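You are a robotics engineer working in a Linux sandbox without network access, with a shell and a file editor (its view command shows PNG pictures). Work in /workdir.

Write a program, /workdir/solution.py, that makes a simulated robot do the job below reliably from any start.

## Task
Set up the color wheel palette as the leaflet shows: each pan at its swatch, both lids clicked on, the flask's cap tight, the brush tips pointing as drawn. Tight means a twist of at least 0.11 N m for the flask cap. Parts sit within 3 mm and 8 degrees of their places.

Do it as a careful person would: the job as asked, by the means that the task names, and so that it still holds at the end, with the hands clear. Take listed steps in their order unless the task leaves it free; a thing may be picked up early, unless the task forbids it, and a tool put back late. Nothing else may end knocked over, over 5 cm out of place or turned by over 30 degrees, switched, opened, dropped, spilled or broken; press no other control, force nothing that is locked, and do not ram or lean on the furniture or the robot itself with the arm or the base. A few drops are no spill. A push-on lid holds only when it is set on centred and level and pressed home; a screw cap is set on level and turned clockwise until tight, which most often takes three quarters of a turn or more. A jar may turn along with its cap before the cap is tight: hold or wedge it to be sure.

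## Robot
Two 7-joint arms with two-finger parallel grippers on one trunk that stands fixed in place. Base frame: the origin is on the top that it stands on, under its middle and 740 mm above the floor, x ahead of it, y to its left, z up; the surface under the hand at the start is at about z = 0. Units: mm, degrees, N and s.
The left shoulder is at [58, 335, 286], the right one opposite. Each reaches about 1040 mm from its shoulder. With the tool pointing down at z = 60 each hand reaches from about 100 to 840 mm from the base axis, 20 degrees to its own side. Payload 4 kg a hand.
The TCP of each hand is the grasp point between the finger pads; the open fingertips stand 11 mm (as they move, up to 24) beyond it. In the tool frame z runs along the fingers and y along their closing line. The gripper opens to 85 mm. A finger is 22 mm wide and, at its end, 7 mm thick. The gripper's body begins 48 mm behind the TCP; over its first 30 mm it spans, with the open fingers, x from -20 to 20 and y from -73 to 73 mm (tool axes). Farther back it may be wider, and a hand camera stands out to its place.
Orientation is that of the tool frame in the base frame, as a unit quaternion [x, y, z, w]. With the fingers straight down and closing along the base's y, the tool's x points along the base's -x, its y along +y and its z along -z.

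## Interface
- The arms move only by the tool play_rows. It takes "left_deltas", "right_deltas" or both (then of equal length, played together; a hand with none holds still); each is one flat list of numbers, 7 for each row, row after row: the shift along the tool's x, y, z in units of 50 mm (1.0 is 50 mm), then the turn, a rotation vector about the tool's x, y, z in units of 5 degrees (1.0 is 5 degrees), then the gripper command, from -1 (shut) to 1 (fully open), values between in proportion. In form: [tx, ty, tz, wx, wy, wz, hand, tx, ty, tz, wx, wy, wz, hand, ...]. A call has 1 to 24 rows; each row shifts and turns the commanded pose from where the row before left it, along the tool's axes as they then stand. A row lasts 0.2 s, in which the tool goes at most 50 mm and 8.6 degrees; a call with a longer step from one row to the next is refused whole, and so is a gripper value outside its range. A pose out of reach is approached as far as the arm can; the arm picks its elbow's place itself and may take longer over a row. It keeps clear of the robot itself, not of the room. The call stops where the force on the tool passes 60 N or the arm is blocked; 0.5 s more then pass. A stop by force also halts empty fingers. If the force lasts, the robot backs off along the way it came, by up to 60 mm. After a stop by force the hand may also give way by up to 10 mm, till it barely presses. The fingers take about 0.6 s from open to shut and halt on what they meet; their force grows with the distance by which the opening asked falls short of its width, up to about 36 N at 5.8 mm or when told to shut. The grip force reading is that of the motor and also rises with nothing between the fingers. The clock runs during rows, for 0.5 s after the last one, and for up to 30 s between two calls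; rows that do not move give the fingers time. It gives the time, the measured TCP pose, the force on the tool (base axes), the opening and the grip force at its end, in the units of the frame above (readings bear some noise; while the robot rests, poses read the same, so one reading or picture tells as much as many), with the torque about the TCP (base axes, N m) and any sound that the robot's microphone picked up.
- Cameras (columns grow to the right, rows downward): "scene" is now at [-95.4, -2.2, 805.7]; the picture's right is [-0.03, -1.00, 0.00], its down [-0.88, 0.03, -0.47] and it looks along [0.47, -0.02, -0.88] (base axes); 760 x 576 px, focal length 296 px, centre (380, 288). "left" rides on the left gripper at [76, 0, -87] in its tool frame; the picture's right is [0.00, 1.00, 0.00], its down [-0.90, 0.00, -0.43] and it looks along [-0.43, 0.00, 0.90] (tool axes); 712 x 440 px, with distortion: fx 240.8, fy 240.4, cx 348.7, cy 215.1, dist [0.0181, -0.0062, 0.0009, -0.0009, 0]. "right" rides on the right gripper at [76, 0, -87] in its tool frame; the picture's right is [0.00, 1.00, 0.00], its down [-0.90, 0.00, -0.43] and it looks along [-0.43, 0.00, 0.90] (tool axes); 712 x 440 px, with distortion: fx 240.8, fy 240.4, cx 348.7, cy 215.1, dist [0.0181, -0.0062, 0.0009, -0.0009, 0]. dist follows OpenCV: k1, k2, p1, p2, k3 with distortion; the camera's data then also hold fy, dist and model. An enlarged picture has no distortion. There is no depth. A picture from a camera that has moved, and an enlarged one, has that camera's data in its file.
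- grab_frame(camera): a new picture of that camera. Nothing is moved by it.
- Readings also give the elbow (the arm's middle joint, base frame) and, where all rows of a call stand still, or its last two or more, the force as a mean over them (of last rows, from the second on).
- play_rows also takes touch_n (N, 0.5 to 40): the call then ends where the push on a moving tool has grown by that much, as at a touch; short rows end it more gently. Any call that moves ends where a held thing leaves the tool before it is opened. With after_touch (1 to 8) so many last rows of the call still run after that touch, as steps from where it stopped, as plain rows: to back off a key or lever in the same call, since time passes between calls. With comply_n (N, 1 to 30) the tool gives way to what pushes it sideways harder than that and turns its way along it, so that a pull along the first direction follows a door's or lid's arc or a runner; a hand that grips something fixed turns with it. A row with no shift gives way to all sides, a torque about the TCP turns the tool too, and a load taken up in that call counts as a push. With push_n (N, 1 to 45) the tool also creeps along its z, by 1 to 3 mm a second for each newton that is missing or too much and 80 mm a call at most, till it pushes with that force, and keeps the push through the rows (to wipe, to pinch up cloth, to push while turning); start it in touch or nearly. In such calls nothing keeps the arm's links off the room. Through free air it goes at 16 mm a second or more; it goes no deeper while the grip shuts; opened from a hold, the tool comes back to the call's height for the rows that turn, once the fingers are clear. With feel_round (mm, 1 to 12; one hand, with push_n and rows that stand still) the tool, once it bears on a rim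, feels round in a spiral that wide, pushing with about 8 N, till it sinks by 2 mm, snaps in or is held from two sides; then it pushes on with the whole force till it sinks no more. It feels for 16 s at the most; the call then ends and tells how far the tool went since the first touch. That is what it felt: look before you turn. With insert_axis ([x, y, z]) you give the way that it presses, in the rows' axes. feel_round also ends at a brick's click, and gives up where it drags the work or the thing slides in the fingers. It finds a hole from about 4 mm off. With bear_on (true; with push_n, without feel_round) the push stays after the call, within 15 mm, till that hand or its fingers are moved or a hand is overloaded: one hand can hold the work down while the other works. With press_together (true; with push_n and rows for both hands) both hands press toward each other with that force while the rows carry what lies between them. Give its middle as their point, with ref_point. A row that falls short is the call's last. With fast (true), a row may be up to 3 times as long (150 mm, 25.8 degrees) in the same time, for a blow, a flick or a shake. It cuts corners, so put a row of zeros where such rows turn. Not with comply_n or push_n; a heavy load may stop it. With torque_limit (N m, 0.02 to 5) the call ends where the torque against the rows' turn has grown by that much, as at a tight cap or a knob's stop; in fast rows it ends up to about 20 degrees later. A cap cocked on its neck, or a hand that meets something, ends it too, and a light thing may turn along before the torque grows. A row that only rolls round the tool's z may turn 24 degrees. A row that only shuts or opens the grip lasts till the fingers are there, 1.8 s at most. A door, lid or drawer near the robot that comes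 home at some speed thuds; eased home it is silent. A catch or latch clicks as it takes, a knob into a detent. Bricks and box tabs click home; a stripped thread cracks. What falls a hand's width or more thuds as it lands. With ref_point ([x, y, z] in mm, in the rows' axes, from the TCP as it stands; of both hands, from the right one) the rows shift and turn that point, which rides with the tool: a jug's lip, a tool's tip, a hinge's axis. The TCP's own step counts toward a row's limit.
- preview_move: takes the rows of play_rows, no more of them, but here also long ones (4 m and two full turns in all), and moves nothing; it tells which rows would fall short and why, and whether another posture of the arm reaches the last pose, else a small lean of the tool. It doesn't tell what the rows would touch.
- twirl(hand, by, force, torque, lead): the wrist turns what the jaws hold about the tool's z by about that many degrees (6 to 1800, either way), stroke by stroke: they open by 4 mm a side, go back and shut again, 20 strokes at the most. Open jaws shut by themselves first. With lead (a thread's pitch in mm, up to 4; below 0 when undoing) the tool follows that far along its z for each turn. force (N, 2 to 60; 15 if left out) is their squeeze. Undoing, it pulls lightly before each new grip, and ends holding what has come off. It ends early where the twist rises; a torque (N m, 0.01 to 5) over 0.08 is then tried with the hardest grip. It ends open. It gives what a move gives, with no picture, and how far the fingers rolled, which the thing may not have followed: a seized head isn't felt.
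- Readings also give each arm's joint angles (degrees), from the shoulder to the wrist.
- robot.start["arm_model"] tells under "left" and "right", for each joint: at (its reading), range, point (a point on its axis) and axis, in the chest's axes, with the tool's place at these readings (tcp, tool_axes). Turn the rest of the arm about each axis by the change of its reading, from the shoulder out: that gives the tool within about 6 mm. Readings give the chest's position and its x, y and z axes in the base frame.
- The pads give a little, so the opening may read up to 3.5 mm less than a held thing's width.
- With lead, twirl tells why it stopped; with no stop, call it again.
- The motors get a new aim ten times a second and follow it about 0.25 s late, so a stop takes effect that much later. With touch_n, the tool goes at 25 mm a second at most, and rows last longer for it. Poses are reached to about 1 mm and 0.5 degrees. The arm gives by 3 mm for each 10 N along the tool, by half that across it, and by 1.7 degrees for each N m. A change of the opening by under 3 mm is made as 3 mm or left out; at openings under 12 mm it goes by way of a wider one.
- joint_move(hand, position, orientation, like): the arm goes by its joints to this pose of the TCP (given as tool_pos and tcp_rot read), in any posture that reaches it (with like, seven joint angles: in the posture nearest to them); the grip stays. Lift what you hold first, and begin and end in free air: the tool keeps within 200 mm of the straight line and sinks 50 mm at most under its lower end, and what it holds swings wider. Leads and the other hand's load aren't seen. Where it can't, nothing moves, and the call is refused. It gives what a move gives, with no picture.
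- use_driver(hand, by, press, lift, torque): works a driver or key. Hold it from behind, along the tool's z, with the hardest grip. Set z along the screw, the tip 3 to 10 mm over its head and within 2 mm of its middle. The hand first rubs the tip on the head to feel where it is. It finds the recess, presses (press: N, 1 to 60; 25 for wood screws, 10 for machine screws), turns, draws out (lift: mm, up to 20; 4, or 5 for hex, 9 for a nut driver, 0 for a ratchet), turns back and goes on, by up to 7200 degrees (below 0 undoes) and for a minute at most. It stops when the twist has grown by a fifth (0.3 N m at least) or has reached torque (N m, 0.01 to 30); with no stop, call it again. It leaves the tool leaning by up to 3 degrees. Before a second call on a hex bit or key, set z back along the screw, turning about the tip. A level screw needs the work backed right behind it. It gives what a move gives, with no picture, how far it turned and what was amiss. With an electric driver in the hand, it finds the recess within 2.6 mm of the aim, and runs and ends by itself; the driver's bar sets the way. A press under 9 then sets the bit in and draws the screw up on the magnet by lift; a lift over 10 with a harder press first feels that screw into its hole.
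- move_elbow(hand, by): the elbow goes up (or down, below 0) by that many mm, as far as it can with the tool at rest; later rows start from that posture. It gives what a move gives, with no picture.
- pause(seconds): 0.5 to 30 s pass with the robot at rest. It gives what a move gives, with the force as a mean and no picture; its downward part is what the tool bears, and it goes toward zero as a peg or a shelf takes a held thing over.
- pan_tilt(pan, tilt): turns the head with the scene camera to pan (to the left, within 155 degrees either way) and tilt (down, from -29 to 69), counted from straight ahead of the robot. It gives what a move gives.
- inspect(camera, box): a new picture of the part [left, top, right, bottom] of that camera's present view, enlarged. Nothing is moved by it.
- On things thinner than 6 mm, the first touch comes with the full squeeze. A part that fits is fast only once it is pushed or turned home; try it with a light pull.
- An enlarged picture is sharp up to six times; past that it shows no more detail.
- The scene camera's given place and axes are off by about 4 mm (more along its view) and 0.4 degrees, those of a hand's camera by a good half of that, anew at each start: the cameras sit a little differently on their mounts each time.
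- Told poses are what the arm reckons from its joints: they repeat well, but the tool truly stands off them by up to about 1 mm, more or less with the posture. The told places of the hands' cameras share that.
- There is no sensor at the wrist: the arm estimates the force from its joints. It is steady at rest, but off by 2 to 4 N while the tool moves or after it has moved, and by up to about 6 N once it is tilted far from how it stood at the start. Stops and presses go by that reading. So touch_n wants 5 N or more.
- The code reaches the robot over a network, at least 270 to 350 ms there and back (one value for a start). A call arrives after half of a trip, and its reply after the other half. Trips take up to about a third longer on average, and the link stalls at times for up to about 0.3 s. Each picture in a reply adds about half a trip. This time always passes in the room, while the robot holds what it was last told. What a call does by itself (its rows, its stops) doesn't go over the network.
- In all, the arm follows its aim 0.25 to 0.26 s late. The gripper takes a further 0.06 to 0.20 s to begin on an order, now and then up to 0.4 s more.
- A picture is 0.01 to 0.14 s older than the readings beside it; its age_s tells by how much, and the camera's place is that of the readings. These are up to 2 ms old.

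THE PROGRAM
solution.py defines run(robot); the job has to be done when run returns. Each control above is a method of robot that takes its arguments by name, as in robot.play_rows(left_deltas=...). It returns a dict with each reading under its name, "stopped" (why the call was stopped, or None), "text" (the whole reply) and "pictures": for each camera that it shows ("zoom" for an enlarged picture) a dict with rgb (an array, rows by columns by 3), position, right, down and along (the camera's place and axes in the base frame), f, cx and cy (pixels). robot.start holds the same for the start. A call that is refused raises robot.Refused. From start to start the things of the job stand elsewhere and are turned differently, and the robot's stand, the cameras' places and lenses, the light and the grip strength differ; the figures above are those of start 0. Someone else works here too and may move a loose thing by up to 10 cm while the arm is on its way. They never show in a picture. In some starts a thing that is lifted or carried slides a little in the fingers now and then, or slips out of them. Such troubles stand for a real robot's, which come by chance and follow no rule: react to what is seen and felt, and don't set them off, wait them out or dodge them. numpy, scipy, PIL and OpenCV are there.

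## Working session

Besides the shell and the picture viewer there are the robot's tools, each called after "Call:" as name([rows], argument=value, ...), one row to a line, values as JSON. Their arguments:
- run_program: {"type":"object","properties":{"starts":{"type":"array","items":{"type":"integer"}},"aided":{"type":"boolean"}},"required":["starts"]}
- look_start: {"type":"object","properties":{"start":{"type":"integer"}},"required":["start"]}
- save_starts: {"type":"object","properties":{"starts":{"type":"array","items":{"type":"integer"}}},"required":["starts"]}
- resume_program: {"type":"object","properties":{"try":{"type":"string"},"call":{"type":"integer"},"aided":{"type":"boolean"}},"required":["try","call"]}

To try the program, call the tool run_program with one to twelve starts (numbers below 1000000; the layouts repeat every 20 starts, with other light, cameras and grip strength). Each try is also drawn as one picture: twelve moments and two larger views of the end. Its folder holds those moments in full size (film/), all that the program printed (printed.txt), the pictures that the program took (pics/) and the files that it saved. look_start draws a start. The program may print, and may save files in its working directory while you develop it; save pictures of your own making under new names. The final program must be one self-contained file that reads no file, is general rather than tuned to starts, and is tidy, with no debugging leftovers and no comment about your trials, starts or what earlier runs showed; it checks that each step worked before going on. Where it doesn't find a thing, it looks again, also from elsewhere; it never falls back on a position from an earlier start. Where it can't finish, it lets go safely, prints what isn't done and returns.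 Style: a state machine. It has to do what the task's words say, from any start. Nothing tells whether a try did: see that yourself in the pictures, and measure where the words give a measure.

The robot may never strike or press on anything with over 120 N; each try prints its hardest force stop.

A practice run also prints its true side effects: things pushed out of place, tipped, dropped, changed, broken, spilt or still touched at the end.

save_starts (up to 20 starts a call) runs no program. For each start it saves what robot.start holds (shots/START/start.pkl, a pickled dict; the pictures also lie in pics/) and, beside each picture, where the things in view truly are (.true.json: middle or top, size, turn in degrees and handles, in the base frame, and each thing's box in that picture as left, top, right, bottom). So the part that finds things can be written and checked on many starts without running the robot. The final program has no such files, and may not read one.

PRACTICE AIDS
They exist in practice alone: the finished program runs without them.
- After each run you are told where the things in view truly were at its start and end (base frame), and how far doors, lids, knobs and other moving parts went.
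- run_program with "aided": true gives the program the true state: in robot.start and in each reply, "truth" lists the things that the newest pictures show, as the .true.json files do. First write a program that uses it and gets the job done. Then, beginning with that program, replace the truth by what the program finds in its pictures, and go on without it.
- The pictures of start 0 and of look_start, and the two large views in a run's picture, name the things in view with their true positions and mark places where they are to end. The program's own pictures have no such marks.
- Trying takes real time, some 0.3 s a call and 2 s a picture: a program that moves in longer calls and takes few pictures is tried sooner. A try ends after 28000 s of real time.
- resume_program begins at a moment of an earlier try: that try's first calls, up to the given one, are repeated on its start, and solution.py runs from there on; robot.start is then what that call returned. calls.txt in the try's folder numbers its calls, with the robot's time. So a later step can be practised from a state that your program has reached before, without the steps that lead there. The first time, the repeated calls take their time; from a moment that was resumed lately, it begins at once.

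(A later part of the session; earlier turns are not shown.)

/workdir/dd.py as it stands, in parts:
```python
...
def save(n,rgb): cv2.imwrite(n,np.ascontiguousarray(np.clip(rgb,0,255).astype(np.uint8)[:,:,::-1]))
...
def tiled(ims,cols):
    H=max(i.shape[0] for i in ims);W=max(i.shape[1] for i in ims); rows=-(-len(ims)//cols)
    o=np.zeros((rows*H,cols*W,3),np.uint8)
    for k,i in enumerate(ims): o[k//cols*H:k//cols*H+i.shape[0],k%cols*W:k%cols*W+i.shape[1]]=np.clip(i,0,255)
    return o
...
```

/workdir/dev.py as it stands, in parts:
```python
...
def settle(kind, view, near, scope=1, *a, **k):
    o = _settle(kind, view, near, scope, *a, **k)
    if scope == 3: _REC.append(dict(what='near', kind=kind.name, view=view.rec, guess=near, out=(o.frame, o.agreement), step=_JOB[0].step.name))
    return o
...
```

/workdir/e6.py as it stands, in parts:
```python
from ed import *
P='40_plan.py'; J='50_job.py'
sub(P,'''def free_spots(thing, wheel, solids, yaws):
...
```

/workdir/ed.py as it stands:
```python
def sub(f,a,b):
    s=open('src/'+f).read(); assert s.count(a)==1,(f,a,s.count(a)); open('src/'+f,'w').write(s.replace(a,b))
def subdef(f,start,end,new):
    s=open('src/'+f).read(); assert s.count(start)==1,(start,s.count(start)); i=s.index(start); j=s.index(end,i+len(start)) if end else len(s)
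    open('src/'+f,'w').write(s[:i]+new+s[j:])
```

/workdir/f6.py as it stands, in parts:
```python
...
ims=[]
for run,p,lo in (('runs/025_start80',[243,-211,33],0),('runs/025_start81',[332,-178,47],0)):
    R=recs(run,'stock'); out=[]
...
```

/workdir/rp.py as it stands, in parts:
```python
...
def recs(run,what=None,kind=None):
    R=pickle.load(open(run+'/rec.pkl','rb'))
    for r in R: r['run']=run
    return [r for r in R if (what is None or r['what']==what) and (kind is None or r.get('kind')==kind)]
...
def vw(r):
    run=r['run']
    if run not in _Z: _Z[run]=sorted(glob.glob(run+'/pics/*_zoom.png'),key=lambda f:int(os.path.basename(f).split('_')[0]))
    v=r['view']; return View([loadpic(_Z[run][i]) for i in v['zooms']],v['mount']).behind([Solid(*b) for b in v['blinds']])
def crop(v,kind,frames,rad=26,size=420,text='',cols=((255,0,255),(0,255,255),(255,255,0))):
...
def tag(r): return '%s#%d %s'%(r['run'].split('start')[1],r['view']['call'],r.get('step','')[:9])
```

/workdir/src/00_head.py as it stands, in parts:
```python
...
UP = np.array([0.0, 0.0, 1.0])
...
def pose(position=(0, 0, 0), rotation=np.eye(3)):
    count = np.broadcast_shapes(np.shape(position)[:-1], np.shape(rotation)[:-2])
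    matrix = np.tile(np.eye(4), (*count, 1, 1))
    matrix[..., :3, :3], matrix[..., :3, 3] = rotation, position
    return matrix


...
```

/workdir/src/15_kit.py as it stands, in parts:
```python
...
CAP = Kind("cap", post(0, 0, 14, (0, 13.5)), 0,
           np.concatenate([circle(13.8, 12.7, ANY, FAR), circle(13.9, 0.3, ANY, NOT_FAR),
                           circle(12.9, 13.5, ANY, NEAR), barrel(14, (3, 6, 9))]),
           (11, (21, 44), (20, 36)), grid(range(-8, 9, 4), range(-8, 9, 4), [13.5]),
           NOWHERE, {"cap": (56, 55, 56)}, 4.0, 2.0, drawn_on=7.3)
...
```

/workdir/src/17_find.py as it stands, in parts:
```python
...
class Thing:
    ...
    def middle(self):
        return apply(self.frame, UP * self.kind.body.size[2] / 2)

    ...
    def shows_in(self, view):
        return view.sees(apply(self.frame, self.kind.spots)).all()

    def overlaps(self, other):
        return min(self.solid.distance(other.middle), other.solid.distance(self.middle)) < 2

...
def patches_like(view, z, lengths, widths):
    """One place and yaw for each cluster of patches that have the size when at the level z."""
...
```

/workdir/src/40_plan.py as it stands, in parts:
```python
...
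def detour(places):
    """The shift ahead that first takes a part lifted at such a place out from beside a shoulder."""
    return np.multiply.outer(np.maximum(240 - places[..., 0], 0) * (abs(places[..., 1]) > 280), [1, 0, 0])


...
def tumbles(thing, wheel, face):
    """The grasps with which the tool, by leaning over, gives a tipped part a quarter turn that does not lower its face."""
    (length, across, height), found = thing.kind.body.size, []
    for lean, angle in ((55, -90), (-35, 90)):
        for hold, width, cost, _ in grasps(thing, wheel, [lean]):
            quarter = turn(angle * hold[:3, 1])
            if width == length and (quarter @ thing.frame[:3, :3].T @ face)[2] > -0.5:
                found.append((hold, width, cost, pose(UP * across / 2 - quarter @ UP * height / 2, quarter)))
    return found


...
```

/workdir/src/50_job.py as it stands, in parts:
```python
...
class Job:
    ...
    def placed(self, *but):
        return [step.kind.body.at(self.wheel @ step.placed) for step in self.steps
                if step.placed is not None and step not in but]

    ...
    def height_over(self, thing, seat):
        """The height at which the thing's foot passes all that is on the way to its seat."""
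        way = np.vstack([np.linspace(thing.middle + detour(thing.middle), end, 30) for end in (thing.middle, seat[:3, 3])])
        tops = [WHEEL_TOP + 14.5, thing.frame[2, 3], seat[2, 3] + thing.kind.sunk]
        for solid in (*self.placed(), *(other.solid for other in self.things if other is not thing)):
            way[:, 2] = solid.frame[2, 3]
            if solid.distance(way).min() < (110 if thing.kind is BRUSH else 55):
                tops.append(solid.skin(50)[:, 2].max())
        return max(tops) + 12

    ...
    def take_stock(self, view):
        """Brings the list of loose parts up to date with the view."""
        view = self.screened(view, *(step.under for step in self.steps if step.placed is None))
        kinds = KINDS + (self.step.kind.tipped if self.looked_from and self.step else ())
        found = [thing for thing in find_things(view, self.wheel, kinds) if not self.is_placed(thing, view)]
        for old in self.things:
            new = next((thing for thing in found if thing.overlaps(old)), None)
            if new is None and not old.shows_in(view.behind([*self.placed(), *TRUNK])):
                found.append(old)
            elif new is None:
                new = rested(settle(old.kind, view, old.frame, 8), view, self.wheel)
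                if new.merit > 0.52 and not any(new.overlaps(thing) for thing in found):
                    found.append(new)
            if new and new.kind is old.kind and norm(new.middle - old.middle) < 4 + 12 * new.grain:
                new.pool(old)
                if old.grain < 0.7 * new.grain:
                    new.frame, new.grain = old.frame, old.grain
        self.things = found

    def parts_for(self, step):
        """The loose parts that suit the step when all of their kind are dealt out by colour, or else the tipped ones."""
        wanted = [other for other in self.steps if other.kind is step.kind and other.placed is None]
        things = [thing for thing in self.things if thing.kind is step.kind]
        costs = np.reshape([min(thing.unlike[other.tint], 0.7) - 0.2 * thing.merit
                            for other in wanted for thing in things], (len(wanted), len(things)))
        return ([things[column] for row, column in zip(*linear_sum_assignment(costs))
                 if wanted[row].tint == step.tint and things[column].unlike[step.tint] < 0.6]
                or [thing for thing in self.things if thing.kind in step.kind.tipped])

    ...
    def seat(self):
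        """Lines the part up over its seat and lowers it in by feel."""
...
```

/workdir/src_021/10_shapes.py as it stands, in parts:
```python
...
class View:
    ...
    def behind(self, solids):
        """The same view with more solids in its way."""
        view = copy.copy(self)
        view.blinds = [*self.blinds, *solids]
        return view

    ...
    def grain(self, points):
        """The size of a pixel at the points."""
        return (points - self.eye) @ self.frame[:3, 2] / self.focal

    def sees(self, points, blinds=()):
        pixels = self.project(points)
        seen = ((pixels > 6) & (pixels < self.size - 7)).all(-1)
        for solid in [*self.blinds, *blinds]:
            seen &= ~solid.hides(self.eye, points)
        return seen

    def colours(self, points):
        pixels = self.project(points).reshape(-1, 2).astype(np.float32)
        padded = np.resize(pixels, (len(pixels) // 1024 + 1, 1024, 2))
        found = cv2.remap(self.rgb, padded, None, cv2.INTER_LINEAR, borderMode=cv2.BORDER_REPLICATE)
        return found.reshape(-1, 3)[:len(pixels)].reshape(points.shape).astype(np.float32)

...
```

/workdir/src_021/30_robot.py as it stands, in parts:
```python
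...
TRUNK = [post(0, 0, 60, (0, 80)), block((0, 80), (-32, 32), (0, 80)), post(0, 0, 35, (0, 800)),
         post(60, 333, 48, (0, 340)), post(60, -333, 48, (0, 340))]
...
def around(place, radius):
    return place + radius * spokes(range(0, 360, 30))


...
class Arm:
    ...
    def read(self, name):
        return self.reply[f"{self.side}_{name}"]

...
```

View /workdir/v/d5.png

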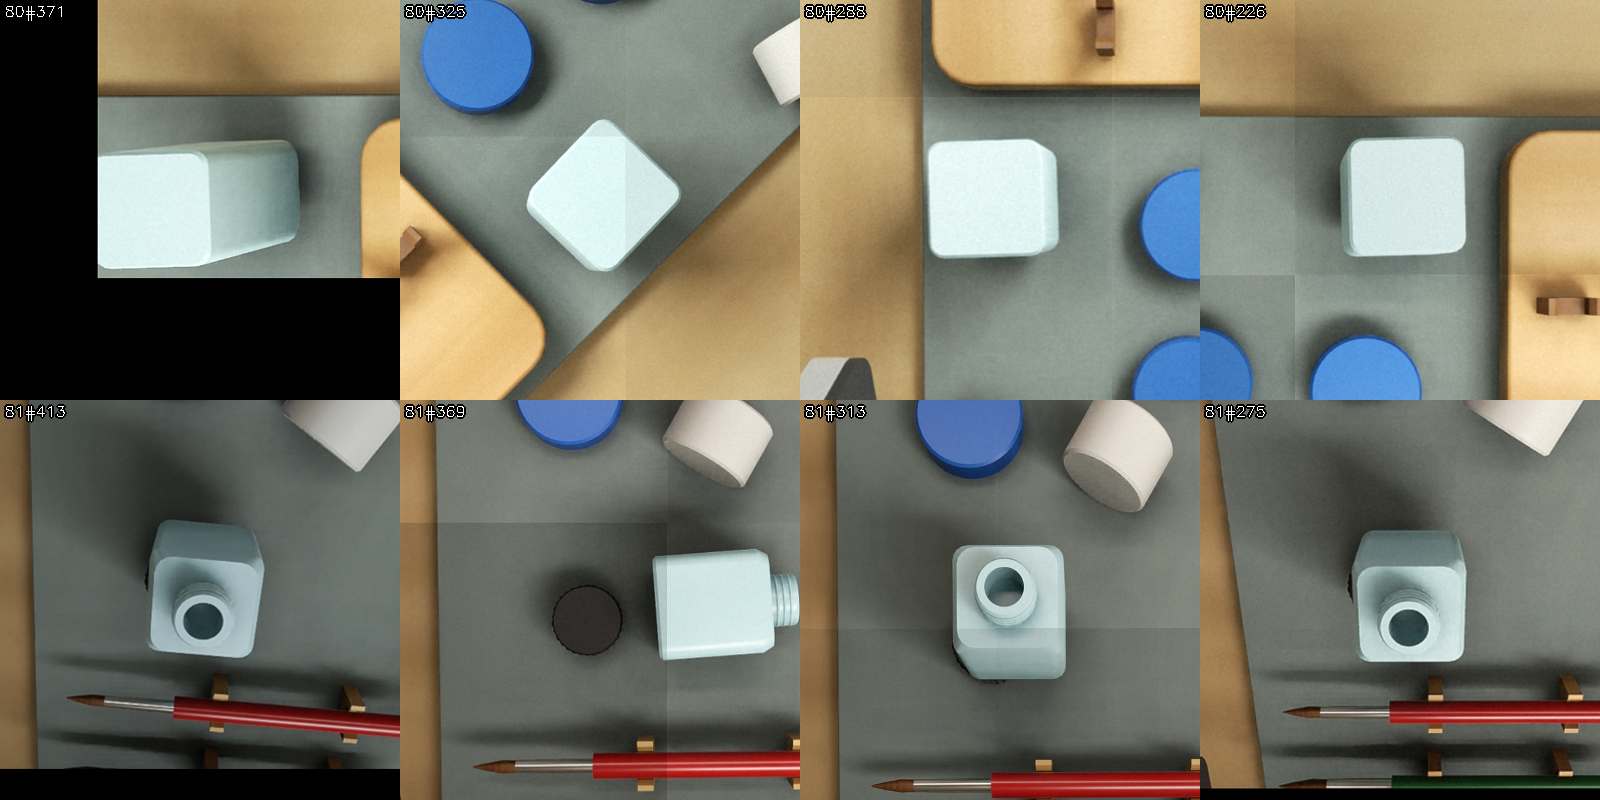

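```bash
cd /workdir; grep "stock" runs/025_start81/log.txt | grep -o "cap\[[^]]*\][0-9.]*" | uniq -c | head; grep -c stock runs/025_start81/log.txt
cat > f7.py <<'EOF'
from rp import *
R=recs('runs/025_start81','stock'); p=np.array([335,-172,19.5]); ims=[]
for r in R:
    v=vw(r)
    if r['view']['call']>260 or not v.sees(around(p,15)).all(): continue
    t=settle(CAP,v,pose(p-UP*13.5),8)
    print(r['view']['call'],'%.2f'%v.grain(p),t.middle.round(1),round(t.agreement,2),round(t.oddness,2),v.colours(t.middle+UP*6.7),v.colours(around(t.middle,25)).mean(0).round(),[(a.round(),round(b)) for a,b in patches_like(v,3+11,*CAP.patch[1:]) if norm(a-p)<25], [f[:3,3].round() for k,f in r['things'] if k=='cap'])
    ims.append(crop(v,CAP,[t.frame],60,400,tag(r)))
save('v/d5.png',tiled(ims[:8],4))
EOF
python f7.py
```

```text
      1 cap[ 340 -188  13]1.0
      2 cap[ 339 -187  13]0.9
      1 cap[ 337 -186  13]0.9
      1 cap[ 338 -187  13]0.9
      1 cap[ 339 -186  13]0.9
      1 cap[ 357 -175  13]0.7
      1 cap[ 308 -172  3]0.6
      1 cap[ 338 -186  13]0.9
      1 cap[ 338 -187  13]0.9
      1 cap[ 330 -150  -3]0.6
46
10 0.64 [ 338.1 -180.3   13.1] 0.2 0.05 [65. 61. 60.] [ 97. 103.  97.] [(array([ 340., -187.,   14.]), 125), (array([ 344., -189.,   14.]), 38)] [array([ 340., -188.,    6.])]
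207 0.24 [ 339.5 -181.8   14.3] 0.16 0.08 [56. 52. 51.] [104. 108. 100.] [(array([ 338., -187.,   14.]), 45), (array([ 335., -189.,   14.]), 45)] [array([ 339., -187.,    6.])]
232 0.31 [ 336.2 -177.8   11.5] 0.39 0.1 [63. 60. 58.] [92. 95. 87.] [(array([ 337., -183.,   14.]), 3)] [array([ 337., -186.,    6.])]
249 0.27 [ 335.7 -180.1   13.2] 0.16 0.12 [51. 46. 47.] [90. 94. 87.] [(array([ 335., -189.,   14.]), 48)] [array([ 338., -187.,    6.])]
254 0.27 [ 337.8 -180.4   14. ] 0.36 0.1 [46. 44. 42.] [104. 108.  99.] [(array([ 335., -186.,   14.]), 1), (array([ 335., -186.,   14.]), 5)] [array([ 339., -186.,    6.])]
256 0.34 [ 341.  -169.9   12.3] 0.19 0.68 [195. 217. 217.] [152. 166. 163.] [] []
```

View /workdir/v/d5.png

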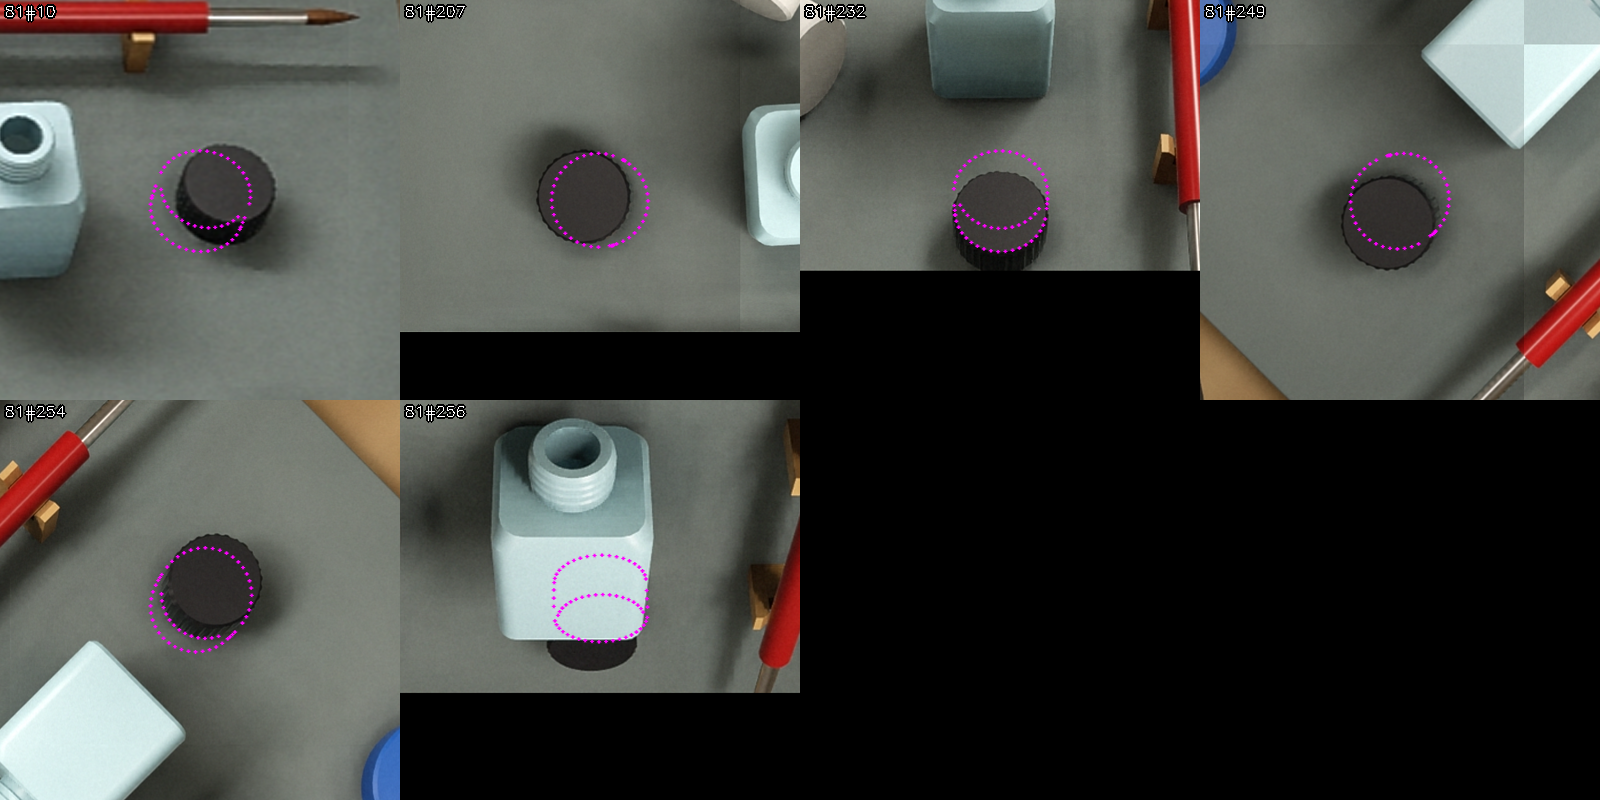

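```bash
cd /workdir; python - <<'EOF'
from ed import *
sub('50_job.py','''        for old in self.things:
            new = next((thing for thing in found if thing.overlaps(old)), None)
            if new is None and not old.shows_in(view.behind([*self.placed(), *TRUNK])):
''','''        crowded = view.behind([*(thing.solid for thing in found), *self.placed(), *TRUNK])
        for old in self.things:
            new = next((thing for thing in found if thing.overlaps(old)), None)
            if new is None and not old.shows_in(crowded):
''')
EOF
awk 'length>120 {print FILENAME": "FNR": "length}' src/*.py
```

```text
src/40_plan.py: 56: 123
src/50_job.py: 82: 123
src/50_job.py: 122: 121
```

```bash
cd /workdir; python - <<'EOF'
from ed import *
sub('40_plan.py','"""The grasps with which the tool, by leaning over, gives a tipped part a quarter turn that does not lower its face."""','"""The grasps in which the tool, by leaning over, gives a tipped part a quarter turn, its face not downward."""')
sub('50_job.py','''        way = np.vstack([np.linspace(thing.middle + detour(thing.middle), end, 30) for end in (thing.middle, seat[:3, 3])])
''','''        bend = thing.middle + detour(thing.middle)
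        way = np.vstack([np.linspace(bend, end, 30) for end in (thing.middle, seat[:3, 3])])
''')
sub('50_job.py','"""The loose parts that suit the step when all of their kind are dealt out by colour, or else the tipped ones."""','"""The loose parts that suit the step when all of their kind are dealt out by colour; else the tipped ones."""')
EOF
awk 'length>120 {print FILENAME": "FNR": "length}' src/*.py; ./mk.sh dev.py; cp -r src src_026
cat > chk.py <<'EOF'
"""chk.py prefix: setbacks and end checks from the logs"""
import sys,glob,re,collections
for run in sorted(glob.glob('runs/'+sys.argv[1]+'*')):
    P=open(run+'/printed.txt').read().strip().split('\n')
    print(run.split('/')[1],'|',' ; '.join(P)[:600])
EOF
```

```text
(no output)
```

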